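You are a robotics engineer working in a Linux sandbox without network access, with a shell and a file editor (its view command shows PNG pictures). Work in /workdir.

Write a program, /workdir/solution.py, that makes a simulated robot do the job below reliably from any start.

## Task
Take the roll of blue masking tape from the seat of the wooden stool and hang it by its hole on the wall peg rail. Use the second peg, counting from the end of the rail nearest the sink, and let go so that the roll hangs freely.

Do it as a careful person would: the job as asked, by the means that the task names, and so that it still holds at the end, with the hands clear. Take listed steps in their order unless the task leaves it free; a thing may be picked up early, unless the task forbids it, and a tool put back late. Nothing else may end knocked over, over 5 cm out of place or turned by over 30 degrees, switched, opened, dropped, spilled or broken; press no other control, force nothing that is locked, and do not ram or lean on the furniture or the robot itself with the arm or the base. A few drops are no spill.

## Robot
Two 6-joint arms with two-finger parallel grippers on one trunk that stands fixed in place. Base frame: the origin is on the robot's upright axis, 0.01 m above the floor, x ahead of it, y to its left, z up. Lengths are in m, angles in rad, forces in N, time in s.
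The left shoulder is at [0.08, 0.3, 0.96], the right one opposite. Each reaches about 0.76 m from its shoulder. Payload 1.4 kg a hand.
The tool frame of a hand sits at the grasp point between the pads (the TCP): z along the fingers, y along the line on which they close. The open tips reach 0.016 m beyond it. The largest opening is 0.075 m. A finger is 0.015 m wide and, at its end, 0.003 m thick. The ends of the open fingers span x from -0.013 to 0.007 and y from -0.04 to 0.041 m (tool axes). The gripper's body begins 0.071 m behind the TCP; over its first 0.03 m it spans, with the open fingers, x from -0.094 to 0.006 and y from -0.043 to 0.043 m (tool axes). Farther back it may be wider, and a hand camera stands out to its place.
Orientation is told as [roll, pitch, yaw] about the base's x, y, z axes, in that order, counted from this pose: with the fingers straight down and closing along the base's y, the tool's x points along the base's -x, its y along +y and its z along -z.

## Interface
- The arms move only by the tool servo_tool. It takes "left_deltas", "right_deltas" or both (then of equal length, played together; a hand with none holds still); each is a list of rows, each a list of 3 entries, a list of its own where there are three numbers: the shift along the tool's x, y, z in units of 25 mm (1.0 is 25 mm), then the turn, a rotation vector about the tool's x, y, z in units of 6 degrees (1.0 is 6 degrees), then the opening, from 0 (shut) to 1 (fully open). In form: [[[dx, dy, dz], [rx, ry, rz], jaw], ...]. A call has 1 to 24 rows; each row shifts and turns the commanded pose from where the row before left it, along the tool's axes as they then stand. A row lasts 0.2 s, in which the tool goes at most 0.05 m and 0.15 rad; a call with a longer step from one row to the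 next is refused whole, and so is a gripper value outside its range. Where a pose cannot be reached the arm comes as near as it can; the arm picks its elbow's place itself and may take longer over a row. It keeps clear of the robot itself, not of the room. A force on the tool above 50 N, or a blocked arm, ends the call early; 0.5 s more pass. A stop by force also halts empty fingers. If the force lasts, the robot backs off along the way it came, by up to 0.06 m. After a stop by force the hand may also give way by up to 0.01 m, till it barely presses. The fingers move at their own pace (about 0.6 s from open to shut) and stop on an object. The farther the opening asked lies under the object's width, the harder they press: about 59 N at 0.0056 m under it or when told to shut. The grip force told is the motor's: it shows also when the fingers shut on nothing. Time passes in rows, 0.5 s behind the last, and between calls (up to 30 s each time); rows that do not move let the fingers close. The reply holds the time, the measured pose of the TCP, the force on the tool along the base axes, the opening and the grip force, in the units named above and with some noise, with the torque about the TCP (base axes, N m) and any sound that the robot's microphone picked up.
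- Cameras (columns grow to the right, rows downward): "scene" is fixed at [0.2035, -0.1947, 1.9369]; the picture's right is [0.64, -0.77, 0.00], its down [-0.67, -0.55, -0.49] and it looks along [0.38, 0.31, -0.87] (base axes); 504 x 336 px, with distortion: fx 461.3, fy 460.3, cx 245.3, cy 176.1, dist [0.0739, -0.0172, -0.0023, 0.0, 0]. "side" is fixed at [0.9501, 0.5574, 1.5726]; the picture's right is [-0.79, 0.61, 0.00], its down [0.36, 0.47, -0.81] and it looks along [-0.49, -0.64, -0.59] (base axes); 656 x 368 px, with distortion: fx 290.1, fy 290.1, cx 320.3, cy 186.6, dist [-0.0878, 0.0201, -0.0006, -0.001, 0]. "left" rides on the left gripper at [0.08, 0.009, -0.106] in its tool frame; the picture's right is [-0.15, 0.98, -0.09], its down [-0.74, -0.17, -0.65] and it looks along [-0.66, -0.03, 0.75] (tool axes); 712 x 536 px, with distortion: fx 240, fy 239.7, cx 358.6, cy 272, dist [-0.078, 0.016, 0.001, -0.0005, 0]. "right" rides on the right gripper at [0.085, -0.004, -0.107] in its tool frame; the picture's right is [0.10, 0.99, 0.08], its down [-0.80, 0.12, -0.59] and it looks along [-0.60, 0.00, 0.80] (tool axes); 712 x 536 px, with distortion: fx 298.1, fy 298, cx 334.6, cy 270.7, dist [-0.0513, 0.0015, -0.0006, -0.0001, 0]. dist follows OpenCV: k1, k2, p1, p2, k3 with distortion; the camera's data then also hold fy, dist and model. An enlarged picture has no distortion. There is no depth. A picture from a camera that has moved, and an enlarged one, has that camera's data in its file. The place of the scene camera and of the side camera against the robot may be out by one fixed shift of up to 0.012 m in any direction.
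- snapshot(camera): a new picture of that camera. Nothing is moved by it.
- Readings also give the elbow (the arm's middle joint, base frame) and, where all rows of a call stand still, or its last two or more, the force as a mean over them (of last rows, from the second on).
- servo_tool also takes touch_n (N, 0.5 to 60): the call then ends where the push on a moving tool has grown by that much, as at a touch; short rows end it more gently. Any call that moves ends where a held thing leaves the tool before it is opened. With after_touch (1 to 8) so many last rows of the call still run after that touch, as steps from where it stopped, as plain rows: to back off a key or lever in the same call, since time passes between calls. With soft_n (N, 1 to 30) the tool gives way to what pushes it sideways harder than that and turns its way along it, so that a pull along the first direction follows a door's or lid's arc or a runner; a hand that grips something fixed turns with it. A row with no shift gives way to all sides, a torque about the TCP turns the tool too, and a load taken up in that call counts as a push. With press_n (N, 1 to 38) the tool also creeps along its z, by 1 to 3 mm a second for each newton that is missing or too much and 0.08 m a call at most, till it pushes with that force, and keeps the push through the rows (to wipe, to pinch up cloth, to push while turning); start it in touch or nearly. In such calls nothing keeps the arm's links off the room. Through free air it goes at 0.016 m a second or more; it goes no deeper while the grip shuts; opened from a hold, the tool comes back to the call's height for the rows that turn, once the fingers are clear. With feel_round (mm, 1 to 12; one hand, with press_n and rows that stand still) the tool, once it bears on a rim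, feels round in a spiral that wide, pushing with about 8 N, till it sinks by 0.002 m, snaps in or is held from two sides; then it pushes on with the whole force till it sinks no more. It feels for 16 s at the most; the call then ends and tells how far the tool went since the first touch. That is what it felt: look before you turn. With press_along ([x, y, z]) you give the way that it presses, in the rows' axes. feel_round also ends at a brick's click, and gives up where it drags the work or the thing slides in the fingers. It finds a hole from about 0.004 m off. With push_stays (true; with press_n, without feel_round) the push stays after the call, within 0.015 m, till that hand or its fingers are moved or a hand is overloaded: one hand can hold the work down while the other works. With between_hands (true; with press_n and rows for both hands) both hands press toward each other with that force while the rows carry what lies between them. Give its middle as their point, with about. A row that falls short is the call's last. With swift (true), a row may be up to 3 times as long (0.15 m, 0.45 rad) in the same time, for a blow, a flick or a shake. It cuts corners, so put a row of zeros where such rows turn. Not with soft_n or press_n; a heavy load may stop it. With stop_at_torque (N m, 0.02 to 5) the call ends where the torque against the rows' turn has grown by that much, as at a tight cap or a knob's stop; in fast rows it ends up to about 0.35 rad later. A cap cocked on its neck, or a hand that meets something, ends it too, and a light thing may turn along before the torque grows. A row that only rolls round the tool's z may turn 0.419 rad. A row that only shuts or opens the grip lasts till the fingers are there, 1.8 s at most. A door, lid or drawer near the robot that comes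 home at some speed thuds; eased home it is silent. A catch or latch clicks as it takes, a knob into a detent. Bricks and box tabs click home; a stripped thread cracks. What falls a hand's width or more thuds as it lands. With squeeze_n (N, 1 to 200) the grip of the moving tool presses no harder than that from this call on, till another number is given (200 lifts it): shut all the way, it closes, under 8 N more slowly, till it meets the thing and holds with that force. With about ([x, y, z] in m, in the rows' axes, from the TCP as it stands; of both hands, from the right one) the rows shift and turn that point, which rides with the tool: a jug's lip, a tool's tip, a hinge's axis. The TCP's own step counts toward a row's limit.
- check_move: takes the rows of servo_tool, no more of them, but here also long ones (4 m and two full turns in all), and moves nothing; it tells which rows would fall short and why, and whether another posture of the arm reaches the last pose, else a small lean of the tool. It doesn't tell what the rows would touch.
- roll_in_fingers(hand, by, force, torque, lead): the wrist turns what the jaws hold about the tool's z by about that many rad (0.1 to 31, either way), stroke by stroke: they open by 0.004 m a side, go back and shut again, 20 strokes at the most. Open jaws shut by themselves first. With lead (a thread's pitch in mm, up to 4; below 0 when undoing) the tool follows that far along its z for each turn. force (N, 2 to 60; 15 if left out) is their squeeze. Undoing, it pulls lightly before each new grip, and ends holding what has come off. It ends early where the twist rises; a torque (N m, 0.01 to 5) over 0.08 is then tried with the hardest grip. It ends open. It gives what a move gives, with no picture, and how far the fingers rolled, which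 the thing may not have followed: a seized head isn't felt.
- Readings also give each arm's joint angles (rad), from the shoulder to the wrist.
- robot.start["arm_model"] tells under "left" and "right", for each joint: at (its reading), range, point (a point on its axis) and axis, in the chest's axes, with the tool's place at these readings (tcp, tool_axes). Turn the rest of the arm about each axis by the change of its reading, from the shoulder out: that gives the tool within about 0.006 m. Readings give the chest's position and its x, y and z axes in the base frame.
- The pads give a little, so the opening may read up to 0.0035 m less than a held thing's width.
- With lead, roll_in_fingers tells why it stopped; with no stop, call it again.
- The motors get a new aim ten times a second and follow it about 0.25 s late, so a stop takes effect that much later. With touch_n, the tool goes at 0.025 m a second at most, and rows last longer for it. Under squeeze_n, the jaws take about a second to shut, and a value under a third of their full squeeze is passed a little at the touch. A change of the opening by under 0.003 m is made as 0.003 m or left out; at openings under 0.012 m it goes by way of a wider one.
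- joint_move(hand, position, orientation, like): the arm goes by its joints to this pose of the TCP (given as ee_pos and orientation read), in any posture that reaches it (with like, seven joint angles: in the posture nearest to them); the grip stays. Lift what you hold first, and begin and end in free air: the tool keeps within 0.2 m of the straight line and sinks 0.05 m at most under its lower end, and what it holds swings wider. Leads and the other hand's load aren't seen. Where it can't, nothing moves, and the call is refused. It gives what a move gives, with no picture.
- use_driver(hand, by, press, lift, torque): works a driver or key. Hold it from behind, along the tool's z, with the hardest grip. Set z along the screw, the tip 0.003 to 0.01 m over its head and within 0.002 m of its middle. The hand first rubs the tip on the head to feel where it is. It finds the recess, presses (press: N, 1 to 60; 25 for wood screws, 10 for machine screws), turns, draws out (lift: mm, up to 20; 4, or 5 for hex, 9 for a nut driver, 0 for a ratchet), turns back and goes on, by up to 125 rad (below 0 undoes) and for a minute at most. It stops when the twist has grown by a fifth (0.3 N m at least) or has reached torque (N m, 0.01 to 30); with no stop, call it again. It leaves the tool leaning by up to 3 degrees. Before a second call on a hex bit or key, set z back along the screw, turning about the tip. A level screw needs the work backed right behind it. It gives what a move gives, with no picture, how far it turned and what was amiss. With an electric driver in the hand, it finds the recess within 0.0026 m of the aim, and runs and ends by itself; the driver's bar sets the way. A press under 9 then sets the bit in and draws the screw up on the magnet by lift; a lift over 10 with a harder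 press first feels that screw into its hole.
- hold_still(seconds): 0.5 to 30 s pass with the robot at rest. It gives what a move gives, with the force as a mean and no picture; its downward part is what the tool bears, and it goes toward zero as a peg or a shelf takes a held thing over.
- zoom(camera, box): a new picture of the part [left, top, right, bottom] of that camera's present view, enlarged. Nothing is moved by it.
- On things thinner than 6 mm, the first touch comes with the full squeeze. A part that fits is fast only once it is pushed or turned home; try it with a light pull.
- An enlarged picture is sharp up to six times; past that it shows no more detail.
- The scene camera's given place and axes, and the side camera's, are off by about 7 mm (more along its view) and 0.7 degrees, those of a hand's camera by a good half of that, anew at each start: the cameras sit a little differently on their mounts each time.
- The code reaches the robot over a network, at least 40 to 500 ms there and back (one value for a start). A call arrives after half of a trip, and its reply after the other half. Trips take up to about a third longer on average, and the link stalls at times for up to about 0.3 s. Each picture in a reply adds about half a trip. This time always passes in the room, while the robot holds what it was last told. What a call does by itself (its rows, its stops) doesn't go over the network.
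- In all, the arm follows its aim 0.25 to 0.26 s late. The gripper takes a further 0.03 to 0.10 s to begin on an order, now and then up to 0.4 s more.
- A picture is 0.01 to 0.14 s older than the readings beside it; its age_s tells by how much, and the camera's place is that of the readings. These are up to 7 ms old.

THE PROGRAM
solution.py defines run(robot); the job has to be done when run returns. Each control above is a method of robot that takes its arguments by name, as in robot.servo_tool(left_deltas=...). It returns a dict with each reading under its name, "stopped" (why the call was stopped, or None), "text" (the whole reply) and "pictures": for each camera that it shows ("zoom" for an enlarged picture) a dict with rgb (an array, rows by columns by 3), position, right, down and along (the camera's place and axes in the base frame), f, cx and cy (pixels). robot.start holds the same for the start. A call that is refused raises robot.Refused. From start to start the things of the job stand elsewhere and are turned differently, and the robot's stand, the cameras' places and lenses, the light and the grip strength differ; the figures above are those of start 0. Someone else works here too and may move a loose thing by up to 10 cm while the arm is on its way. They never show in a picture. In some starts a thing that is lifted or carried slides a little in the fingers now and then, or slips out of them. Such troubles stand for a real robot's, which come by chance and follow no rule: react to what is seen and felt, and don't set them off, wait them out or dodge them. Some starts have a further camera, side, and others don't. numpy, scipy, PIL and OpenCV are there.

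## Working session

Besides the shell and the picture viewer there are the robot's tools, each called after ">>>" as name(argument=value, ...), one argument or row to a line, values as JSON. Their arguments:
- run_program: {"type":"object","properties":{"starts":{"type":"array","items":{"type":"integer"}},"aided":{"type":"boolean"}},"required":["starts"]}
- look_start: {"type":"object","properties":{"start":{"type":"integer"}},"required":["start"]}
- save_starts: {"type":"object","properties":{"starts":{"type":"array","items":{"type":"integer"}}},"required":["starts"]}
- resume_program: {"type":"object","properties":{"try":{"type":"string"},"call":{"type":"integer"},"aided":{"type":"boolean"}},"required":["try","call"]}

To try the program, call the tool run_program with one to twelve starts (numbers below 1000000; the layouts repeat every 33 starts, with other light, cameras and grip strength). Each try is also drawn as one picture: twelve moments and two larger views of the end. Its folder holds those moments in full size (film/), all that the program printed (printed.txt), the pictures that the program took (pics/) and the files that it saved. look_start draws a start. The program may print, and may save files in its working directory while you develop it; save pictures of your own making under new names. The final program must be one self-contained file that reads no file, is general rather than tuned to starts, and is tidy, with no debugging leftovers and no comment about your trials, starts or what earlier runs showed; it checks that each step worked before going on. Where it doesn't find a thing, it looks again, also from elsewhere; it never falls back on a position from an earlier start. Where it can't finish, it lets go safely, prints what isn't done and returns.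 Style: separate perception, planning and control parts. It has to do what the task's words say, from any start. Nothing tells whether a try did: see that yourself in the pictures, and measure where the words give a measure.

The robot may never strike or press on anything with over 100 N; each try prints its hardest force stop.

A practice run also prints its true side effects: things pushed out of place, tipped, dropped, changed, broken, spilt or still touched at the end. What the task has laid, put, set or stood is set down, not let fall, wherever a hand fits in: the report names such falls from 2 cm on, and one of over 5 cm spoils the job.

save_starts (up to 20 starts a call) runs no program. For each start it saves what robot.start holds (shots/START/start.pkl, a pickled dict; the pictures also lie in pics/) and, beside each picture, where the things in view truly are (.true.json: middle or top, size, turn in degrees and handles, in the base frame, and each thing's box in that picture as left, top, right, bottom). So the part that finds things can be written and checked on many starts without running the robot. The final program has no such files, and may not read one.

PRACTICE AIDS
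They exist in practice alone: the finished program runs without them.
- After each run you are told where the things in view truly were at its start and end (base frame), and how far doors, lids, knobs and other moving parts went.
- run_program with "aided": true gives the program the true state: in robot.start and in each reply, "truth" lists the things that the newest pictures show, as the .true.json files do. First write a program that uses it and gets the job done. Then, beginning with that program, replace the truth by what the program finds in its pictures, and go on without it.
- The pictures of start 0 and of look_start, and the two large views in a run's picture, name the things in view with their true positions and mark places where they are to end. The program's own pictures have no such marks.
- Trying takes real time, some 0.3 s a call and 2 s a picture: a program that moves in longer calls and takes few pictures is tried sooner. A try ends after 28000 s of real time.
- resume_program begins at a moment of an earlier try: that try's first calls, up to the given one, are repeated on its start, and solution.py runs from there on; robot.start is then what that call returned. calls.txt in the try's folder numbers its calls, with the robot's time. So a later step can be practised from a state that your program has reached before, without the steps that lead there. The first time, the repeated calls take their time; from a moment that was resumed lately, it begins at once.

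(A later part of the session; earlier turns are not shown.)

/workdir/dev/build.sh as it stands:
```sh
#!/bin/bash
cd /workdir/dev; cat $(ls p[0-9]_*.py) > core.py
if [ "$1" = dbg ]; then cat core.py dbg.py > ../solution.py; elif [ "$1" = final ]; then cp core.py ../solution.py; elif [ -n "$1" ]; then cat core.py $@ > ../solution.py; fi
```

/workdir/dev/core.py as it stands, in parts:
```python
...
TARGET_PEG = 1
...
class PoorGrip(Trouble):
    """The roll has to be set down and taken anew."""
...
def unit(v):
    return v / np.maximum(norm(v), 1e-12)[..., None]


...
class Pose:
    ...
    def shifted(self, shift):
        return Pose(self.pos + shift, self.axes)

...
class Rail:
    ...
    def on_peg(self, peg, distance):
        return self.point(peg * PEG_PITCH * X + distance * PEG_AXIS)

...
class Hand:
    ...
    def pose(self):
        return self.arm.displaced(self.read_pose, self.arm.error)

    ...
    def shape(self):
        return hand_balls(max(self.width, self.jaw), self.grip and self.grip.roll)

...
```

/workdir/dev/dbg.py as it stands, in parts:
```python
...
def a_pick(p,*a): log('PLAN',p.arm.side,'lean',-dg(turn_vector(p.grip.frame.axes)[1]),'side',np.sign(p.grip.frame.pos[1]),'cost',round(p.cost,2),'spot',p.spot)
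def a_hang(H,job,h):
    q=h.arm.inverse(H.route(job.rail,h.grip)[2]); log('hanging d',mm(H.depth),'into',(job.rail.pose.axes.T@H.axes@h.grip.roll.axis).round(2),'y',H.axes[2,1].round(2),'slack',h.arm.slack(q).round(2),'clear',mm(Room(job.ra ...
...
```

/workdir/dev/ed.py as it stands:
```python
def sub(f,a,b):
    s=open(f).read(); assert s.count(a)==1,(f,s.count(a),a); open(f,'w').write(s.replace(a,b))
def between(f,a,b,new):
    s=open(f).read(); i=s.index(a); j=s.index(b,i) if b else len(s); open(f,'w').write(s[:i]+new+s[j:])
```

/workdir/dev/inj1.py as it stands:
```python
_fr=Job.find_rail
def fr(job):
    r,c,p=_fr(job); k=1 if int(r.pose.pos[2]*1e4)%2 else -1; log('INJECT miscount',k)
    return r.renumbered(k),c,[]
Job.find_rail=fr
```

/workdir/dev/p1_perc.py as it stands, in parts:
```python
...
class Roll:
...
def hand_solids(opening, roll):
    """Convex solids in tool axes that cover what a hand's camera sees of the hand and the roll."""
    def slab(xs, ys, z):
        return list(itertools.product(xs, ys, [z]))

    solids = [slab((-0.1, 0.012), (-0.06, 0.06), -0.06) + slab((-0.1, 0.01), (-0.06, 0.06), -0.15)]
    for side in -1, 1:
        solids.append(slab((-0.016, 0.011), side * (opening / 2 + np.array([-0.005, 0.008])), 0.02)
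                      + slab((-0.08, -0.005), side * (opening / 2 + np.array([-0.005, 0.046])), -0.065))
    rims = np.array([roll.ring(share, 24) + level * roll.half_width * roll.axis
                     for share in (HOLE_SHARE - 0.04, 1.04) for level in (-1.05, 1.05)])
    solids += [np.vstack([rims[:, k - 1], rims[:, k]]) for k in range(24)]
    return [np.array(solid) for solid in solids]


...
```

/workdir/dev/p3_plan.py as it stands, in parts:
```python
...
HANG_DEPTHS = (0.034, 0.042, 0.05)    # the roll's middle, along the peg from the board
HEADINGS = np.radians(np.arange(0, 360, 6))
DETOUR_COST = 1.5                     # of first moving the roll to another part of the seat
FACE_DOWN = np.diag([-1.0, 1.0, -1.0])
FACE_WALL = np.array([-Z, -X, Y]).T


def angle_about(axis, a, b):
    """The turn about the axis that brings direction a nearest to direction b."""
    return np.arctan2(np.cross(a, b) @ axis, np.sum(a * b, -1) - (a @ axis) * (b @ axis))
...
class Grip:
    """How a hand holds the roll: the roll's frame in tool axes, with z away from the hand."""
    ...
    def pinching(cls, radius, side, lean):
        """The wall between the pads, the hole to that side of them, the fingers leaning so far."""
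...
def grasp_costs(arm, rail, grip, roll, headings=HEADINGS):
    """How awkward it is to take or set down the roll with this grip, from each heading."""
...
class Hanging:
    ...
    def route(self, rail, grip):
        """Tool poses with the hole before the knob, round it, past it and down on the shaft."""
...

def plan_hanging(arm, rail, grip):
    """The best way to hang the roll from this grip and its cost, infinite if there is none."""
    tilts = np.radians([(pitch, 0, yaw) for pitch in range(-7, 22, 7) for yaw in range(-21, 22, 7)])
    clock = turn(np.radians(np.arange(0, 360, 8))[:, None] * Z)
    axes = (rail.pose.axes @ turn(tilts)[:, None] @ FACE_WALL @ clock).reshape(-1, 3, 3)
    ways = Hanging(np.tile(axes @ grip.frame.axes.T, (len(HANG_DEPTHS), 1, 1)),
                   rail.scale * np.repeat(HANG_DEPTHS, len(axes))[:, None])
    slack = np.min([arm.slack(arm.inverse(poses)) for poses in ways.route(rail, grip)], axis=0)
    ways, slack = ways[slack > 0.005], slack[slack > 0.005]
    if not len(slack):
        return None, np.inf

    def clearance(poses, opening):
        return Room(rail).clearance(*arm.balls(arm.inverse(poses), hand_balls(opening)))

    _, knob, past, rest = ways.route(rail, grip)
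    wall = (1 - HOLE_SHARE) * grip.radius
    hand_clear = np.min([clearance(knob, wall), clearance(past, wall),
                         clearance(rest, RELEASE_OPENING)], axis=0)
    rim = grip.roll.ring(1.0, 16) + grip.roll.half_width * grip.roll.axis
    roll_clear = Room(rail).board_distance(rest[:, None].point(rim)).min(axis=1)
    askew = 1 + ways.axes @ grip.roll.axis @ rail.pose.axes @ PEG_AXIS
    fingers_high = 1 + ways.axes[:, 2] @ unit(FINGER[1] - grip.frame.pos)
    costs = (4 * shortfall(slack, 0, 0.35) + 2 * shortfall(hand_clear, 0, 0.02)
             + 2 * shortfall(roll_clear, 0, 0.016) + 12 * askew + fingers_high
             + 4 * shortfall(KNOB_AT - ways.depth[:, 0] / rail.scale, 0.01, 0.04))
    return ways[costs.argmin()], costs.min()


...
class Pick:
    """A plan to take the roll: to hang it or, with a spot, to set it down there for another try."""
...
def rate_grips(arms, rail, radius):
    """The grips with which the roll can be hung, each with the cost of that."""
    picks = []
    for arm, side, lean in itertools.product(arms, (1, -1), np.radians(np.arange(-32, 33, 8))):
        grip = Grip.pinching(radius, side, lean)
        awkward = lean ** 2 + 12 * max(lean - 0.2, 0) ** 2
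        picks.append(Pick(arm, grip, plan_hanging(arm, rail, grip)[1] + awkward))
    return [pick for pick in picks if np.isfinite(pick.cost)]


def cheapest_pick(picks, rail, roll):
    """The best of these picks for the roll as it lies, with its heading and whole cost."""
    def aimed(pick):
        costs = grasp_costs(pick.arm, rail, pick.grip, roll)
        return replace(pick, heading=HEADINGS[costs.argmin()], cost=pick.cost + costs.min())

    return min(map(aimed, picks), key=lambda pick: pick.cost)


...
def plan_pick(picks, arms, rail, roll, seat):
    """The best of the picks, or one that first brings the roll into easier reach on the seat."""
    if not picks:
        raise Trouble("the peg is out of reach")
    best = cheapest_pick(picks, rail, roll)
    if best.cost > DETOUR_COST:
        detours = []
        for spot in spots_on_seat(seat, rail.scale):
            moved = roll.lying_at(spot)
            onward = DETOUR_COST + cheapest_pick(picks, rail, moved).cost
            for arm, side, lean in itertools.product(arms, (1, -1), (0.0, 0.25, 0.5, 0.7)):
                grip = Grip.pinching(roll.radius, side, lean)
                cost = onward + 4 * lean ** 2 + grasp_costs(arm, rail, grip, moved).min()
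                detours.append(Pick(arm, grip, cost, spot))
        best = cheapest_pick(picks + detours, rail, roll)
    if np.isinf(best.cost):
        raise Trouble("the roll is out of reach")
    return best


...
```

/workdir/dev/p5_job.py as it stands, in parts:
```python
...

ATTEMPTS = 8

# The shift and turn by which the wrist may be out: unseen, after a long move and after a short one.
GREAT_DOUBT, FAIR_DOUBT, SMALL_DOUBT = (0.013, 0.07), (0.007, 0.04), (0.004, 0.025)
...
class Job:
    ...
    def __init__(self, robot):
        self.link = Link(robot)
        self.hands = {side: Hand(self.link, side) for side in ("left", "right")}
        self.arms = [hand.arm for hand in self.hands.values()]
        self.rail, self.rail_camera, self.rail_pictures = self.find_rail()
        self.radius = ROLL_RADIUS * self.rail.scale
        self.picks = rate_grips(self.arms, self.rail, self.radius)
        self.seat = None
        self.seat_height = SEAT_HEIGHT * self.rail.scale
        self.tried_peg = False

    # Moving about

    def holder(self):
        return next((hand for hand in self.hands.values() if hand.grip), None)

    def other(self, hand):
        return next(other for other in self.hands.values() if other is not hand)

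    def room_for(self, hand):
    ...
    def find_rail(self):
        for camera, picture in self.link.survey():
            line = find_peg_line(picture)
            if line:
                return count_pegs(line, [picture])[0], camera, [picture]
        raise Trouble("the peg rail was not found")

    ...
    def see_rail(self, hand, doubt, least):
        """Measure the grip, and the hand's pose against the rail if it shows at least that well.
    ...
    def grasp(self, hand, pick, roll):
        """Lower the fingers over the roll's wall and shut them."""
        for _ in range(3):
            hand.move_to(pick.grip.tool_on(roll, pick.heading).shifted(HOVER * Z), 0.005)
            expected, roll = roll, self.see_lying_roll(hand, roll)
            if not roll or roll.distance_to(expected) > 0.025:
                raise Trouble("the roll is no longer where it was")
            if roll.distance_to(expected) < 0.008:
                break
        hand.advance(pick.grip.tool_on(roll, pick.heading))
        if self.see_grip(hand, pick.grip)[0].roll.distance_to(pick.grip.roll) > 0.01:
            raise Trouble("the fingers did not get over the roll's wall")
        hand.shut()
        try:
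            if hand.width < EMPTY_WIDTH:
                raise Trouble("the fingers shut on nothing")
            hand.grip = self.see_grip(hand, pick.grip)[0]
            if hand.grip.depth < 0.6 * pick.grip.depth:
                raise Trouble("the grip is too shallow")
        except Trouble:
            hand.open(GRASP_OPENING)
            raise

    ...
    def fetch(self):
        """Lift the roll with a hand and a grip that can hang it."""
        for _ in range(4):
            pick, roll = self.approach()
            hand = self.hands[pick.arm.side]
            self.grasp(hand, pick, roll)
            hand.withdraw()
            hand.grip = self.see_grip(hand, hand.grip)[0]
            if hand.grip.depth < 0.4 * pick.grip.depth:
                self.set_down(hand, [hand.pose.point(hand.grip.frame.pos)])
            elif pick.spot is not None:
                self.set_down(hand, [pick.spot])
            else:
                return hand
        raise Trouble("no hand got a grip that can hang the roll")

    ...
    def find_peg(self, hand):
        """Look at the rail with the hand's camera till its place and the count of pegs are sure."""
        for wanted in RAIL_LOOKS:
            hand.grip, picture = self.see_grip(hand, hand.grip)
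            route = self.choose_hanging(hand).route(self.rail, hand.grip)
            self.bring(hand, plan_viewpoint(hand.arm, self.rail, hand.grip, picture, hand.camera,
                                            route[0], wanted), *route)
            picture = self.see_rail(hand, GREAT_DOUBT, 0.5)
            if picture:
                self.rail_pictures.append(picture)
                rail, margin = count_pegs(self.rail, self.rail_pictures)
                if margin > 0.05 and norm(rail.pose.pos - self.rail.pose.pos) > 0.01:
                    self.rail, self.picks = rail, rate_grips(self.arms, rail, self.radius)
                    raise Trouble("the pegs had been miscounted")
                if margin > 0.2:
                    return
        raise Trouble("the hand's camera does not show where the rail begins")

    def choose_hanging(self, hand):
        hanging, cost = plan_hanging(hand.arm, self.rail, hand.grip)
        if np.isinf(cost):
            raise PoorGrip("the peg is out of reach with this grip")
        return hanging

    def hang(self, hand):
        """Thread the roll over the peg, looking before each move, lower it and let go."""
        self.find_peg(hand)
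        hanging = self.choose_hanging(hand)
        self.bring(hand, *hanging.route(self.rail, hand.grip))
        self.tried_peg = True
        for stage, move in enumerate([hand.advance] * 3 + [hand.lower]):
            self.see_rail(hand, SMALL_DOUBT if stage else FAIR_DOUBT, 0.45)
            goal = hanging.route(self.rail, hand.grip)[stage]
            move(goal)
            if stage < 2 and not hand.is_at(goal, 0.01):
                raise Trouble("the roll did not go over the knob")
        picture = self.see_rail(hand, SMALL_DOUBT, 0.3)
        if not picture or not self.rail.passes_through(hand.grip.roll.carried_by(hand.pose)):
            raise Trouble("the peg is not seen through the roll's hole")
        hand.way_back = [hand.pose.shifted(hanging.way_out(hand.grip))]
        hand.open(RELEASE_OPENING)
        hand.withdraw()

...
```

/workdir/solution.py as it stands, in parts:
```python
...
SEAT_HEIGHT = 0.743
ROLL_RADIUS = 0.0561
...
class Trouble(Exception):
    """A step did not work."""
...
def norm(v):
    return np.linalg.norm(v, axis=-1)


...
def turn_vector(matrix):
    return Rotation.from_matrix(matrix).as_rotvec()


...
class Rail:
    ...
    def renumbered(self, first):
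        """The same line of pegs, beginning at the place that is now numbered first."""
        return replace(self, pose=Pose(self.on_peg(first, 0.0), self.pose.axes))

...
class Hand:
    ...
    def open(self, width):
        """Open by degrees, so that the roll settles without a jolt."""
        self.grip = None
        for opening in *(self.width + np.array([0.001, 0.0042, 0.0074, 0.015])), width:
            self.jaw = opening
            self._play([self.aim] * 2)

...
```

```bash
cd /workdir/runs && grep -vE "grip change" 023_start39/log.txt | cut -c1-150 | sed -n 14,60p
```

```text
17 24s lying (array([  8, -16,   9]), array([ 2.9, -6.5]), 'vs expected', array([-5,  2, -4]))
19 29s advance True [0 0 1] [ 0.3 -0.3  1.7] slack 0.54
26 35s hanging d [33] into [-0.  1. -0.] y 0.99 slack 0.38 clear [12]
27 41s travel left [-0.01  0.01 -0.    0.02 -0.01 -0.  ] clear [77]
29 41s   locate sup 0.62 step [  2  -2 -14] [6.3 8.6 0.8] ev [-0.23  0.28  0.1   0.05  0.    0.    0.    0.  ]
29 41s   see_rail True est [   1 -239  -98] RELERR [ 13 -30   2] armerr [  2  -2 -14] [6.3 8.6 0.8]
29 41s count margin 1.24 shift 0
29 41s hanging d [33] into [ 0.  1. -0.] y 0.99 slack 0.38 clear [15]
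30 50s travel left [ 0.   -0.02  0.02 -0.    0.01  0.01] clear [37]
32 50s   locate sup 0.4 step [ 5  6 -5] [-0.4  0.5  4.2] ev [0.   0.03 0.1  0.01 0.   0.   0.   0.  ]
32 50s   see_rail False est [   1 -124   -3] RELERR [ 12 -32   3] armerr [  2  -2 -14] [6.3 8.6 0.8]
33 57s advance True [-1  1  1] [-7.1  4.5 -4.6] slack 0.39
35 57s   locate sup 0.31 step [0 0 2] [-0.3 -1.3 -0.2] ev [ 0.    0.05  0.06 -0.08  0.    0.    0.    0.  ]
35 57s   see_rail False est [  -1 -119   -1] RELERR [ 13 -31   4] armerr [  2  -2 -14] [6.3 8.6 0.8]
37 66s advance True [ 0  1 -1] [-5.6  5.  -2.5] slack 0.38
39 66s   locate sup 0.43 step [ 4 -1  2] [-0.3 -0.7  0.5] ev [0.   0.05 0.09 0.   0.   0.   0.   0.  ]
39 66s   see_rail False est [  0 -70   0] RELERR [ 14 -29   5] armerr [  2  -2 -14] [6.3 8.6 0.8]
40 75s advance True [0 0 1] [-7.1  6.3 -3.5] slack 0.38
42 75s   locate sup 0.09 step [2 0 1] [-0.1 -0.2  0.8] ev [ 0.    0.06 -0.19 -0.01  0.    0.    0.    0.  ]
42 75s   see_rail False est [ -1 -36 -11] RELERR [ 13 -24   5] armerr [  2  -2 -14] [6.3 8.6 0.8]
43 83s lower False [  2  -4 -13] [-3.2  3.5  3. ] slack 0.38
45 83s   locate sup 0.03 step [0 1 2] [-0.6 -0.1  0.4] ev [ 0.    0.06 -0.24 -0.01  0.    0.    0.    0.  ]
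45 83s   see_rail False est [ -1 -36 -11] RELERR [ 13 -24   4] armerr [  2  -2 -14] [6.3 8.6 0.8]
45 83s TROUBLE in hang the peg is not seen through the roll's hole
51 95s HANGS False [-11 -91 -10]
52 95s hanging d [33] into [ 0.  1. -0.] y 0.99 slack 0.38 clear [14]
53 98s travel left [ 0.01  0.01  0.01  0.01 -0.01  0.  ] clear [78]
55 98s   locate sup 0.81 step [ 30 -12 -14] [-1.1 -2.3  0.2] ev [-0.11  0.44  0.44  0.54  0.28  0.    0.    0.  ]
55 98s   see_rail True est [ -83 -169  -85] RELERR [-1 -1  1] armerr [ 32 -14 -27] [5.2 6.3 1. ]
55 98s count margin 1.71 shift 0
55 98s hanging d [33] into [ 0.  1. -0.] y 0.99 slack 0.38 clear [14]
56 107s travel left [ 0.01 -0.01  0.02 -0.01  0.01 -0.  ] clear [34]
58 107s   locate sup 0.97 step [ 1 -1  1] [-0.4 -0.6 -0.1] ev [0.   0.06 0.14 0.23 0.   0.   0.   0.  ]
58 107s   see_rail True est [   3 -122   -1] RELERR [ 0 -3  1] armerr [ 32 -14 -26] [4.8 5.7 0.8]
59 113s advance True [-1  0 -1] [-5.5  2.3 -3.9] slack 0.39
61 113s   locate sup 0.97 step [1 0 0] [-0.1  0.   0.2] ev [0.   0.1  0.18 0.23 0.   0.   0.   0.  ]
61 113s   see_rail True est [  -2 -120    0] RELERR [-2 -2  1] armerr [ 33 -15 -26] [4.8 5.7 1. ]
63 122s advance True [ 0  0 -1] [-8.2  5.3 -5.9] slack 0.39
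65 122s   locate sup 0.87 step [ 1  1 -1] [-0.  -0.1  0.5] ev [ 0.    0.1   0.37 -0.02  0.01  0.    0.    0.  ]
65 122s   see_rail True est [ -3 -71   0] RELERR [ 0 -1  1] armerr [ 34 -14 -27] [4.7 5.6 1.6]
69 132s advance True [-1  2  4] [ 3.1 -2.   1.4] slack 0.38
71 132s   locate sup 0.81 step [-2  1 -2] [0.1 0.  0.1] ev [0.   0.06 0.37 0.06 0.02 0.   0.   0.  ]
71 132s   see_rail True est [  0 -36 -16] RELERR [-1 -2  1] armerr [ 31 -13 -29] [4.9 5.6 1.7]
72 139s lower True [ 2 -2 -3] [ 3.8 -1.3  3.5] slack 0.38
74 139s   locate sup 0.82 step [0 1 0] [-0.  -0.1 -0. ] ev [0.   0.06 0.31 0.1  0.   0.   0.   0.  ]
74 139s   see_rail True est [  0 -35 -21] RELERR [-1 -2  1] armerr [ 31 -12 -29] [4.8 5.5 1.7]
79 151s open 0.05
```

```bash
cd /workdir/runs && for r in 014 015 021 024 023; do echo -n "$r: "; grep -h "locate sup" ${r}_start*/log.txt | awk '{print $5}' | sort -n | head -8 | tr '\n' ' '; echo; done; grep -c "see_rail False" 0{14,15,21,24}_start*/log.txt | grep -v ":0"
```

```text
014: 0.67 0.68 0.7 0.71 0.71 0.72 0.72 0.72 
015: 0.68 0.69 0.7 0.71 0.72 0.72 0.72 0.73 
021: 0.69 0.7 0.72 0.73 0.74 0.75 0.75 0.75 
024: 0.66 0.66 0.68 0.68 0.7 0.71 0.72 0.72 
023: 0.03 0.09 0.31 0.4 0.4 0.43 0.43 0.43 
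```

```bash
cd /workdir/dev && mkdir -p old/v2 && cp p?_*.py old/v2/ && python3 - <<'E'
from ed import *
J='p5_job.py'
sub(J,'''ATTEMPTS = 8
''','''ATTEMPTS = 8
FIRM_DEPTH = 0.6  # a grip with less than this share of its planned depth is taken anew
''')
sub(J,'''        self.rail, self.rail_camera, self.rail_pictures = self.find_rail()
        self.radius = ROLL_RADIUS * self.rail.scale
        self.picks = rate_grips(self.arms, self.rail, self.radius)
        self.seat = None
        self.seat_height = SEAT_HEIGHT * self.rail.scale
        self.tried_peg = False
''','''        rail, self.rail_camera, self.rail_pictures = self.find_rail()
        self.radius = ROLL_RADIUS * rail.scale
        self.seat = None
        self.seat_height = SEAT_HEIGHT * rail.scale
        self.tried_peg = False
        # A count from afar may be out by one, so the job begins with one that is within reach.
        # The hand's camera has to confirm it before the roll goes on a peg.
        for first in 0, 1, -1:
            self.aim_at(rail.renumbered(first))
            if self.picks:
                break

    def aim_at(self, rail):
        self.rail, self.picks = rail, rate_grips(self.arms, rail, self.radius)
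''')
sub(J,'''                    self.rail, self.picks = rail, rate_grips(self.arms, rail, self.radius)
                    raise''','''                    self.aim_at(rail)
                    raise''')
sub(J,'if hand.grip.depth < 0.6 * pick.grip.depth:','if hand.grip.depth < FIRM_DEPTH * pick.grip.depth:')
sub(J,'if hand.grip.depth < 0.4 * pick.grip.depth:','if hand.grip.depth < FIRM_DEPTH * pick.grip.depth:')
sub(J,'''            self.see_rail(hand, SMALL_DOUBT if stage else FAIR_DOUBT, 0.45)
''','''            if not self.see_rail(hand, SMALL_DOUBT if stage else FAIR_DOUBT, 0.45):
                raise Trouble("the hand's camera lost sight of the rail")
''')
sub(J,'FIRM_DEPTH = 0.6 ','FIRM_DEPTH = 0.55 ')
P='p3_plan.py'
sub(P,'(0.0, 0.25, 0.5, 0.7)','DETOUR_LEANS')
sub(P,'''FACE_DOWN = np.diag''','''DETOUR_LEANS = (0.0, 0.25, 0.4, 0.5, 0.6, 0.7)
FACE_DOWN = np.diag''')
E
./build.sh final && awk 'length>100{print FILENAME":"FNR": "length": "$0}' p?_*.py; python3 -m pyflakes ../solution.py 2>&1 | head
```

```text
p1_perc.py:203: 101:         """From 0 to 1, how well the part of the rail that is in view lies on the picture's edges."""
p1_perc.py:442: 104:                       + slab((-0.08, -0.005), side * (opening / 2 + np.array([-0.005, 0.046])), -0.065))
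p3_plan.py:375: 101:         costs = grasp_costs(arm, rail, grip, roll) + 0.3 * norm(turn_vector(poses.axes @ now.axes.T))
python3.13: No module named pyflakes
```

```bash
cd /workdir/dev && grep -c FIRM_DEPTH p5_job.py && python3 - <<'E'
from ed import *
sub('p1_perc.py','''"""From 0 to 1, how well the part of the rail that is in view lies on the picture's edges."""''','''"""From 0 to 1, how well the rail's part that is in view lies on the picture's edges."""''')
sub('p1_perc.py','''        solids.append(slab((-0.016, 0.011), side * (opening / 2 + np.array([-0.005, 0.008])), 0.02)
                      + slab((-0.08, -0.005), side * (opening / 2 + np.array([-0.005, 0.046])), -0.065))
''','''        pad, tip, heel = side * (opening / 2 + np.array([-0.005, 0.008, 0.046]))
        solids.append(slab((-0.016, 0.011), (pad, tip), 0.02)
                      + slab((-0.08, -0.005), (pad, heel), -0.065))
''')
sub('p3_plan.py','''        costs = grasp_costs(arm, rail, grip, roll) + 0.3 * norm(turn_vector(poses.axes @ now.axes.T))
''','''        turning = norm(turn_vector(poses.axes @ now.axes.T))
        costs = grasp_costs(arm, rail, grip, roll) + 0.3 * turning
''')
E
./build.sh final && awk 'length>100{print FILENAME":"FNR": "length": "$0}' p?_*.py
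python3 - <<'E'
import ast,re
src=open('/workdir/solution.py').read(); t=ast.parse(src)
names=set()
for n in ast.walk(t):
    if isinstance(n,(ast.FunctionDef,ast.ClassDef)): names.add(n.name)
    if isinstance(n,ast.Name) and isinstance(n.ctx,ast.Store): names.add(n.id)
    if isinstance(n,ast.Attribute) and isinstance(n.ctx,ast.Store): names.add(n.attr)
    if isinstance(n,ast.alias): names.add(n.asname or n.name)
    if isinstance(n,ast.arg): names.add(n.arg)
print([n for n in names if len(re.findall(r'\b'+re.escape(n)+r'\b',src))<2])
E
./build.sh dbg.py inj1.py
```

```text
3
['run', '__matmul__']
```

>>> run_program(
  starts=[144,154,159],
  aided=true,
)

```text
start 144: the program ran to its end; ended at 167 s after 87 calls; force stops 0; side effects: none; picture: runs/025_start144/film.png
truly, at the start (base frame, m): masking tape middle [0.502, 0.147, 0.803], turned -163.0 degrees; second peg rail hook top [0.624, -0.155, 1.396], turned -141.0 degrees; bar stool middle [0.552, 0.062, 0.398], turned 128.0 degrees
truly, at the end (base frame, m): masking tape middle [0.636, -0.17, 1.352], turned 46.0 degrees; second peg rail hook top [0.624, -0.155, 1.396], turned -141.0 degrees; bar stool middle [0.552, 0.062, 0.398], turned 128.0 degrees
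A step failed: the roll slipped out of the fingers.
The roll hangs on the second peg.

start 154: the program ran to its end; ended at 212 s after 126 calls; force stops 0; side effects: none; picture: runs/025_start154/film.png
truly, at the start (base frame, m): masking tape middle [0.545, -0.237, 0.815], turned -56.0 degrees; second peg rail hook top [0.661, -0.528, 1.419], turned -141.0 degrees; bar stool middle [0.579, -0.31, 0.402], turned 130.0 degrees
truly, at the end (base frame, m): masking tape middle [0.654, -0.52, 1.377], turned -126.0 degrees; second peg rail hook top [0.661, -0.528, 1.419], turned -141.0 degrees
A step failed: the peg is out of reach with this grip.
A step failed: the peg is out of reach with this grip.
A step failed: the peg is out of reach with this grip.
The roll hangs on the second peg.

start 159: the program ran to its end; ended at 116 s after 49 calls; force stops 0; side effects: none; picture: runs/025_start159/film.png
truly, at the start (base frame, m): masking tape middle [0.553, -0.043, 0.797], turned -104.0 degrees; second peg rail hook top [0.662, -0.179, 1.391], turned -133.0 degrees; bar stool middle [0.554, 0.022, 0.391], turned 137.0 degrees
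truly, at the end (base frame, m): masking tape middle [0.655, -0.173, 1.349], turned -118.0 degrees; second peg rail hook top [0.662, -0.179, 1.391], turned -133.0 degrees; bar stool middle [0.554, 0.022, 0.391], turned 137.0 degrees
A step failed: the pegs had been miscounted.
The roll hangs on the second peg.
```

```bash
cd /workdir/dev && ./build.sh final && cd ../runs && grep -E "PLAN|TROUBLE|grip change|hanging d|rail err|INJECT|see_rail|open" 025_start154/log.txt | cut -c1-150
```

```text
1 0s rail err [-18  21   6] -0.1 1.008
1 0s INJECT miscount -1
3 0s PLAN right lean -24.0 side 1.0 cost 6.66 spot None
11 18s   grip change [ 2 -4  0] [ 0.2 -0.2] depth 24 match 0.84 w 0.0619
13 21s   grip change [-5  0 -2] [0.2 1.7] depth 24 match 0.8 w 0.0202
17 25s TROUBLE in choose_hanging the peg is out of reach with this grip
17 25s TROUBLE in hang the peg is out of reach with this grip
24 37s open 0.062
29 42s PLAN right lean -24.0 side 1.0 cost 6.66 spot None
37 55s   grip change [ 2 -1  1] [ 0.2 -0.5] depth 24 match 0.83 w 0.0622
39 57s   grip change [-4  0 -4] [-1.7  3.3] depth 25 match 0.84 w 0.0192
43 61s TROUBLE in choose_hanging the peg is out of reach with this grip
43 61s TROUBLE in hang the peg is out of reach with this grip
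50 74s open 0.062
54 77s PLAN right lean -24.0 side 1.0 cost 6.66 spot None
62 90s   grip change [ 1 -1  0] [-0.1 -0.1] depth 24 match 0.85 w 0.0615
64 92s   grip change [-4 -1 -3] [-1.8  2.9] depth 25 match 0.82 w 0.0179
68 96s TROUBLE in choose_hanging the peg is out of reach with this grip
68 96s TROUBLE in hang the peg is out of reach with this grip
75 108s open 0.062
80 113s PLAN right lean -24.0 side 1.0 cost 6.66 spot None
90 128s   grip change [ 1 -1  0] [ 0.2 -0.1] depth 24 match 0.86 w 0.0619
92 131s   grip change [-5 -1  0] [0.6 0.2] depth 24 match 0.83 w 0.0189
96 135s hanging d [54] into [-0.24  0.94  0.24] y 0.6 slack 0.02 clear [28]
99 142s   see_rail True est [ -58 -216  -85] RELERR [ 0 -7 -2] armerr [30  5 -5] [ 0.9  2.1 -1. ]
99 142s hanging d [45] into [-0.24  0.96  0.12] y 0.63 slack 0.11 clear [26]
102 151s   see_rail True est [  14 -117  -18] RELERR [ 0 -5  0] armerr [33  4 -4] [ 1.5  1.4 -1.2]
108 163s   see_rail True est [  20 -124    2] RELERR [ 0 -6  0] armerr [34  3 -4] [ 1.7  1.3 -1.3]
112 174s   see_rail True est [  6 -77   4] RELERR [ 0 -4 -1] armerr [35  2 -4] [ 1.5  1.2 -1.2]
115 183s   see_rail True est [ 10 -50  -1] RELERR [-1 -4  0] armerr [35  2 -4] [ 1.7  1.3 -1. ]
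118 192s   see_rail True est [  2 -41 -25] RELERR [ 0 -3  0] armerr [36  0 -4] [ 1.8  1.2 -1.3]
123 206s open 0.05
```

```bash
cd /workdir/dev && python3 - <<'E'
from ed import *
J='p5_job.py'; P='p3_plan.py'
between(J,'''        rail, self.rail_camera, self.rail_pictures = self.find_rail()''','''    # Moving about''','''        self.rail, self.rail_camera, self.rail_pictures = self.find_rail()
        self.radius = ROLL_RADIUS * self.rail.scale
        self.picks = rate_grips(self.arms, self.rail, self.radius)
        self.seat = None
        self.seat_height = SEAT_HEIGHT * self.rail.scale
        self.tried_peg = False

''')
sub(J,'''                    self.aim_at(rail)
''','''                    self.rail, self.picks = rail, rate_grips(self.arms, rail, self.radius)
''')
between(J,'''    def choose_hanging(self, hand):''','''    def hang(self, hand):''','''    def choose_hanging(self, hand, allowances=(0.0,)):
        for allowance in allowances:
            hanging, cost = plan_hanging(hand.arm, self.rail, hand.grip, allowance)
            if np.isfinite(cost):
                return hanging
        raise PoorGrip("the peg is out of reach with this grip")

''')
sub(J,'route = self.choose_hanging(hand).route(self.rail, hand.grip)','route = self.choose_hanging(hand, REACH_ALLOWANCES).route(self.rail, hand.grip)')
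sub(P,'''FACE_WALL = np.array([-Z, -X, Y]).T
''','''FACE_WALL = np.array([-Z, -X, Y]).T

# Till a hand has seen it, the peg may be nearer than it seems; by a whole place if miscounted.
REACH_ALLOWANCES = (0.0, 0.02, 0.04, 0.08, 0.12)
''')
sub(P,'''def plan_hanging(arm, rail, grip):
    """The best way to hang the roll from this grip and its cost, infinite if there is none."""
''','''def plan_hanging(arm, rail, grip, allowance):
    """The best way to hang the roll from this grip and its cost, infinite if there is none.

    It is planned as if the rail were nearer to the shoulder by the allowance.
    """
    to_shoulder = unit(arm.points[1] - rail.on_peg(TARGET_PEG, 0.0))
    rail = replace(rail, pose=rail.pose.shifted(allowance * to_shoulder))
''')
between(P,'''    picks = []
    for arm, side, lean in itertools.product(arms, (1, -1), np.radians(np.arange(-32, 33, 8))):''','''def cheapest_pick''','''    for allowance in REACH_ALLOWANCES:
        picks = []
        for arm, side, lean in itertools.product(arms, (1, -1), HANGING_LEANS):
            grip = Grip.pinching(radius, side, lean)
            awkward = lean ** 2 + 12 * max(lean - 0.2, 0) ** 2
            cost = plan_hanging(arm, rail, grip, allowance)[1] + awkward
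            if np.isfinite(cost):
                picks.append(Pick(arm, grip, cost))
        if picks:
            return picks
    raise Trouble("the peg is out of reach")


''')
sub(P,'''    if not picks:
        raise Trouble("the peg is out of reach")
    best =''','''    best =''')
sub(P,'''HEADINGS = np.radians(np.arange(0, 360, 6))
DETOUR_COST = 1.5                     # of first moving the roll to another part of the seat
DETOUR_LEANS = (0.0, 0.25, 0.4, 0.5, 0.6, 0.7)
''','''DETOUR_COST = 1.5                     # of first moving the roll to another part of the seat
HEADINGS = np.radians(np.arange(0, 360, 6))
HANGING_LEANS = np.radians(np.arange(-32, 33, 8))
DETOUR_LEANS = np.radians([0, 14, 22, 28, 34, 40])
''')
sub('dbg.py','def a_hang(H,job,h):','def a_hang(H,job,h,*a):')
E
./build.sh dbg.py inj1.py; awk 'length>100{print FILENAME":"FNR": "length}' p?_*.py; python3 -c "import core"
```

```text
(no output)
```

>>> run_program(
  starts=[144,154,286,215,223,226],
  aided=true,
)

```text
start 144: the program ran to its end; ended at 150 s after 78 calls; force stops 0; side effects: none; picture: runs/026_start144/film.png
truly, at the start (base frame, m): masking tape middle [0.502, 0.147, 0.803], turned -163.0 degrees; second peg rail hook top [0.624, -0.155, 1.396], turned -141.0 degrees; bar stool middle [0.552, 0.062, 0.398], turned 128.0 degrees
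truly, at the end (base frame, m): masking tape middle [0.631, -0.164, 1.351], turned 42.0 degrees; second peg rail hook top [0.624, -0.155, 1.396], turned -141.0 degrees; bar stool middle [0.552, 0.062, 0.398], turned 128.0 degrees
A step failed: the roll slipped out of the fingers.
A step failed: the roll is no longer where it was.
A step failed: the pegs had been miscounted.
The roll hangs on the second peg.

start 154: the program ran to its end; ended at 107 s after 48 calls; force stops 0; side effects: none; picture: runs/026_start154/film.png
truly, at the start (base frame, m): masking tape middle [0.545, -0.237, 0.815], turned -56.0 degrees; second peg rail hook top [0.661, -0.528, 1.419], turned -141.0 degrees; bar stool middle [0.579, -0.31, 0.402], turned 130.0 degrees
truly, at the end (base frame, m): masking tape middle [0.651, -0.516, 1.378], turned -120.0 degrees; second peg rail hook top [0.661, -0.528, 1.419], turned -141.0 degrees
A step failed: the pegs had been miscounted.
The roll hangs on the second peg.

start 286: the program ran to its end; ended at 111 s after 55 calls; force stops 0; side effects: none; picture: runs/026_start286/film.png
truly, at the start (base frame, m): masking tape middle [0.545, -0.237, 0.815], turned -56.0 degrees; second peg rail hook top [0.661, -0.528, 1.419], turned -141.0 degrees; bar stool middle [0.579, -0.31, 0.402], turned 130.0 degrees
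truly, at the end (base frame, m): masking tape middle [0.66, -0.528, 1.375], turned -137.0 degrees; second peg rail hook top [0.661, -0.528, 1.419], turned -141.0 degrees
A step failed: the pegs had been miscounted.
The roll hangs on the second peg.

start 215: the program ran to its end; ended at 101 s after 51 calls; force stops 0; side effects: none; picture: runs/026_start215/film.png
truly, at the start (base frame, m): masking tape middle [0.596, 0.238, 0.772], turned -78.0 degrees; second peg rail hook top [0.668, -0.003, 1.356], turned -131.0 degrees; bar stool middle [0.577, 0.159, 0.374], turned 141.0 degrees
truly, at the end (base frame, m): masking tape middle [0.661, 0.002, 1.314], turned -125.0 degrees; second peg rail hook top [0.668, -0.003, 1.356], turned -131.0 degrees
A step failed: the pegs had been miscounted.
The roll hangs on the second peg.

start 223: the program ran to its end; ended at 123 s after 49 calls; force stops 0; side effects: none; picture: runs/026_start223/film.png
truly, at the start (base frame, m): masking tape middle [0.577, 0.126, 0.784], turned -19.0 degrees; second peg rail hook top [0.651, -0.049, 1.365], turned -134.0 degrees; bar stool middle [0.558, 0.139, 0.388], turned 134.0 degrees
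truly, at the end (base frame, m): masking tape middle [0.653, -0.05, 1.323], turned -37.0 degrees; second peg rail hook top [0.651, -0.049, 1.365], turned -134.0 degrees
A step failed: the pegs had been miscounted.
The roll hangs on the second peg.

start 226: the program ran to its end; ended at 111 s after 59 calls; force stops 0; side effects: none; picture: runs/026_start226/film.png
truly, at the start (base frame, m): masking tape middle [0.475, 0.12, 0.795], turned -147.0 degrees; second peg rail hook top [0.617, -0.041, 1.391], turned -132.0 degrees; bar stool middle [0.523, 0.146, 0.388], turned 135.0 degrees
truly, at the end (base frame, m): masking tape middle [0.634, -0.054, 1.346], turned -138.0 degrees; second peg rail hook top [0.617, -0.041, 1.391], turned -132.0 degrees; bar stool middle [0.523, 0.146, 0.388], turned 135.0 degrees
A step failed: the pegs had been miscounted.
The roll hangs on the second peg.
```

```bash
cd /workdir/dev && ./build.sh final && grep -nE "truth|pickle|open\(|INJECT|log\(" ../solution.py; wc -l ../solution.py; md5sum ../solution.py; tail -8 ../solution.py
```

```text
143:        self.log_colour = np.log(cv2.GaussianBlur(self.rgb, (0, 0), blur) + 12)
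1176:    def open(self, width):
1399:            hand.open(GRASP_OPENING)
1413:        hand.open(GRASP_OPENING)
1476:        hand.open(RELEASE_OPENING)
1511 ../solution.py
c2eba5ef76aa26f42fa13956d144b1e1  ../solution.py


def run(robot):
    try:
        Job(robot).do()
        print("The roll hangs on the second peg.")
    except Trouble as trouble:
        print(f"Not done: the roll does not hang on the second peg, as {trouble}.")
```

>>> run_program(
  starts=[1000,1001,1002,1003,1004,1005,1006,1007,1008,1009,1010],
)

```text
start 1000: the program ran to its end; ended at 95 s after 46 calls; force stops 0; side effects: none; picture: runs/027_start1000/film.png
truly, at the start (base frame, m): masking tape middle [0.543, 0.076, 0.715], turned 112.0 degrees; second peg rail hook top [0.591, -0.123, 1.25], turned -137.0 degrees
truly, at the end (base frame, m): masking tape middle [0.583, -0.115, 1.213], turned 51.0 degrees; second peg rail hook top [0.591, -0.123, 1.25], turned -137.0 degrees
The roll hangs on the second peg.

start 1001: the program ran to its end; ended at 104 s after 57 calls; force stops 0; side effects: none; picture: runs/027_start1001/film.png
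truly, at the start (base frame, m): masking tape middle [0.496, 0.109, 0.709], turned -42.0 degrees; second peg rail hook top [0.608, -0.023, 1.231], turned -135.0 degrees; bar stool middle [0.518, 0.162, 0.352], turned 133.0 degrees
truly, at the end (base frame, m): masking tape middle [0.608, -0.024, 1.193], turned -120.0 degrees; second peg rail hook top [0.608, -0.023, 1.231], turned -135.0 degrees
A step failed: the roll is no longer where it was.
The roll hangs on the second peg.

start 1002: the program ran to its end; ended at 134 s after 79 calls; force stops 0; side effects: none; picture: runs/027_start1002/film.png
truly, at the start (base frame, m): masking tape middle [0.502, 0.147, 0.803], turned -163.0 degrees; second peg rail hook top [0.624, -0.155, 1.396], turned -141.0 degrees; bar stool middle [0.552, 0.062, 0.398], turned 128.0 degrees
truly, at the end (base frame, m): masking tape middle [0.631, -0.163, 1.352], turned 51.0 degrees; second peg rail hook top [0.624, -0.155, 1.396], turned -141.0 degrees; bar stool middle [0.552, 0.062, 0.398], turned 128.0 degrees
The roll hangs on the second peg.

start 1003: the program ran to its end; ended at 91 s after 48 calls; force stops 0; side effects: none; picture: runs/027_start1003/film.png
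truly, at the start (base frame, m): masking tape middle [0.457, 0.148, 0.728], turned -154.0 degrees; second peg rail hook top [0.631, -0.042, 1.27], turned -138.0 degrees; bar stool middle [0.529, 0.151, 0.359], turned 128.0 degrees
truly, at the end (base frame, m): masking tape middle [0.622, -0.033, 1.233], turned -142.0 degrees; second peg rail hook top [0.631, -0.042, 1.27], turned -138.0 degrees
The roll hangs on the second peg.

start 1004: the program ran to its end; ended at 105 s after 48 calls; force stops 0; side effects: none; picture: runs/027_start1004/film.png
truly, at the start (base frame, m): masking tape middle [0.488, 0.131, 0.697], turned -105.0 degrees; second peg rail hook top [0.582, -0.079, 1.214], turned -134.0 degrees; cotton rag middle [0.707, 0.618, 0.843], its own corners [[0.7, 0.779, 0.843], [0.55, 0.618, 0.843], [0.712, 0.465, 0.843], [0.862, 0.626, 0.843]], 100% lying open
truly, at the end (base frame, m): masking tape middle [0.589, -0.088, 1.175], turned -132.0 degrees; second peg rail hook top [0.582, -0.079, 1.214], turned -134.0 degrees
The roll hangs on the second peg.

start 1005: the program ran to its end; ended at 109 s after 54 calls; force stops 0; side effects: none; picture: runs/027_start1005/film.png
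truly, at the start (base frame, m): masking tape middle [0.601, 0.174, 0.719], turned -59.0 degrees; second peg rail hook top [0.637, -0.074, 1.26], turned -136.0 degrees; bar stool middle [0.547, 0.125, 0.349], turned 140.0 degrees
truly, at the end (base frame, m): masking tape middle [0.644, -0.079, 1.219], turned -133.0 degrees; second peg rail hook top [0.637, -0.074, 1.26], turned -136.0 degrees
A step failed: the roll is no longer where it was.
The roll hangs on the second peg.

start 1006: the program ran to its end; ended at 104 s after 46 calls; force stops 0; side effects: none; picture: runs/027_start1006/film.png
truly, at the start (base frame, m): masking tape middle [0.586, -0.091, 0.803], turned -22.0 degrees; second peg rail hook top [0.661, -0.341, 1.403], turned -136.0 degrees; bar stool middle [0.551, -0.133, 0.394], turned 134.0 degrees
truly, at the end (base frame, m): masking tape middle [0.668, -0.35, 1.358], turned -28.0 degrees; second peg rail hook top [0.661, -0.341, 1.403], turned -136.0 degrees
The roll hangs on the second peg.

start 1007: the program ran to its end; ended at 105 s after 47 calls; force stops 0; side effects: none; picture: runs/027_start1007/film.png
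truly, at the start (base frame, m): masking tape middle [0.597, 0.238, 0.772], turned -78.0 degrees; second peg rail hook top [0.668, -0.003, 1.356], turned -131.0 degrees; bar stool middle [0.577, 0.159, 0.374], turned 141.0 degrees
truly, at the end (base frame, m): masking tape middle [0.677, -0.011, 1.312], turned -127.0 degrees; second peg rail hook top [0.668, -0.003, 1.356], turned -131.0 degrees
The roll hangs on the second peg.

start 1008: the program ran to its end; ended at 100 s after 46 calls; force stops 0; side effects: none; picture: runs/027_start1008/film.png
truly, at the start (base frame, m): masking tape middle [0.578, 0.14, 0.708], turned 33.0 degrees; second peg rail hook top [0.633, -0.077, 1.237], turned -137.0 degrees
truly, at the end (base frame, m): masking tape middle [0.637, -0.085, 1.198], turned 33.0 degrees; second peg rail hook top [0.633, -0.077, 1.237], turned -137.0 degrees
The roll hangs on the second peg.

start 1009: the program ran to its end; ended at 103 s after 44 calls; force stops 0; side effects: none; picture: runs/027_start1009/film.png
truly, at the start (base frame, m): masking tape middle [0.484, 0.095, 0.724], turned -41.0 degrees; second peg rail hook top [0.602, -0.041, 1.26], turned -128.0 degrees; bar stool middle [0.492, 0.131, 0.359], turned 145.0 degrees; storage jar middle [0.777, 0.525, 0.923], turned -112.0 degrees; storage jar lid middle [0.777, 0.525, 0.966], turned -112.0 degrees
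truly, at the end (base frame, m): masking tape middle [0.608, -0.044, 1.22], turned -118.0 degrees; second peg rail hook top [0.602, -0.041, 1.26], turned -128.0 degrees
The roll hangs on the second peg.

start 1010: the program ran to its end; ended at 95 s after 45 calls; force stops 0; side effects: none; picture: runs/027_start1010/film.png
truly, at the start (base frame, m): masking tape middle [0.478, 0.025, 0.705], turned -169.0 degrees; second peg rail hook top [0.606, -0.104, 1.227], turned -137.0 degrees
truly, at the end (base frame, m): masking tape middle [0.605, -0.104, 1.189], turned -142.0 degrees; second peg rail hook top [0.606, -0.104, 1.227], turned -137.0 degrees
The roll hangs on the second peg.
```

```bash
cd /workdir/dev && cat > v_final.py <<'E'
import sys,glob,cv2,numpy as np
ims=[]
for d in sorted(glob.glob(f'/workdir/runs/{sys.argv[1]}_start*')):
    im=cv2.imread(d+'/film.png'); im=im[im.shape[0]-400:]
    im=cv2.resize(im,(896,280),interpolation=cv2.INTER_AREA); cv2.putText(im,d.split('start')[-1],(5,25),0,0.8,(0,255,255),2); ims.append(im)
if len(ims)%2: ims.append(0*ims[0])
cv2.imwrite(f'/workdir/dev/ends_{sys.argv[1]}.png',np.vstack([np.hstack(ims[k:k+2]) for k in range(0,len(ims),2)]))
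E
python3 v_final.py 027
```

```text
(no output)
```

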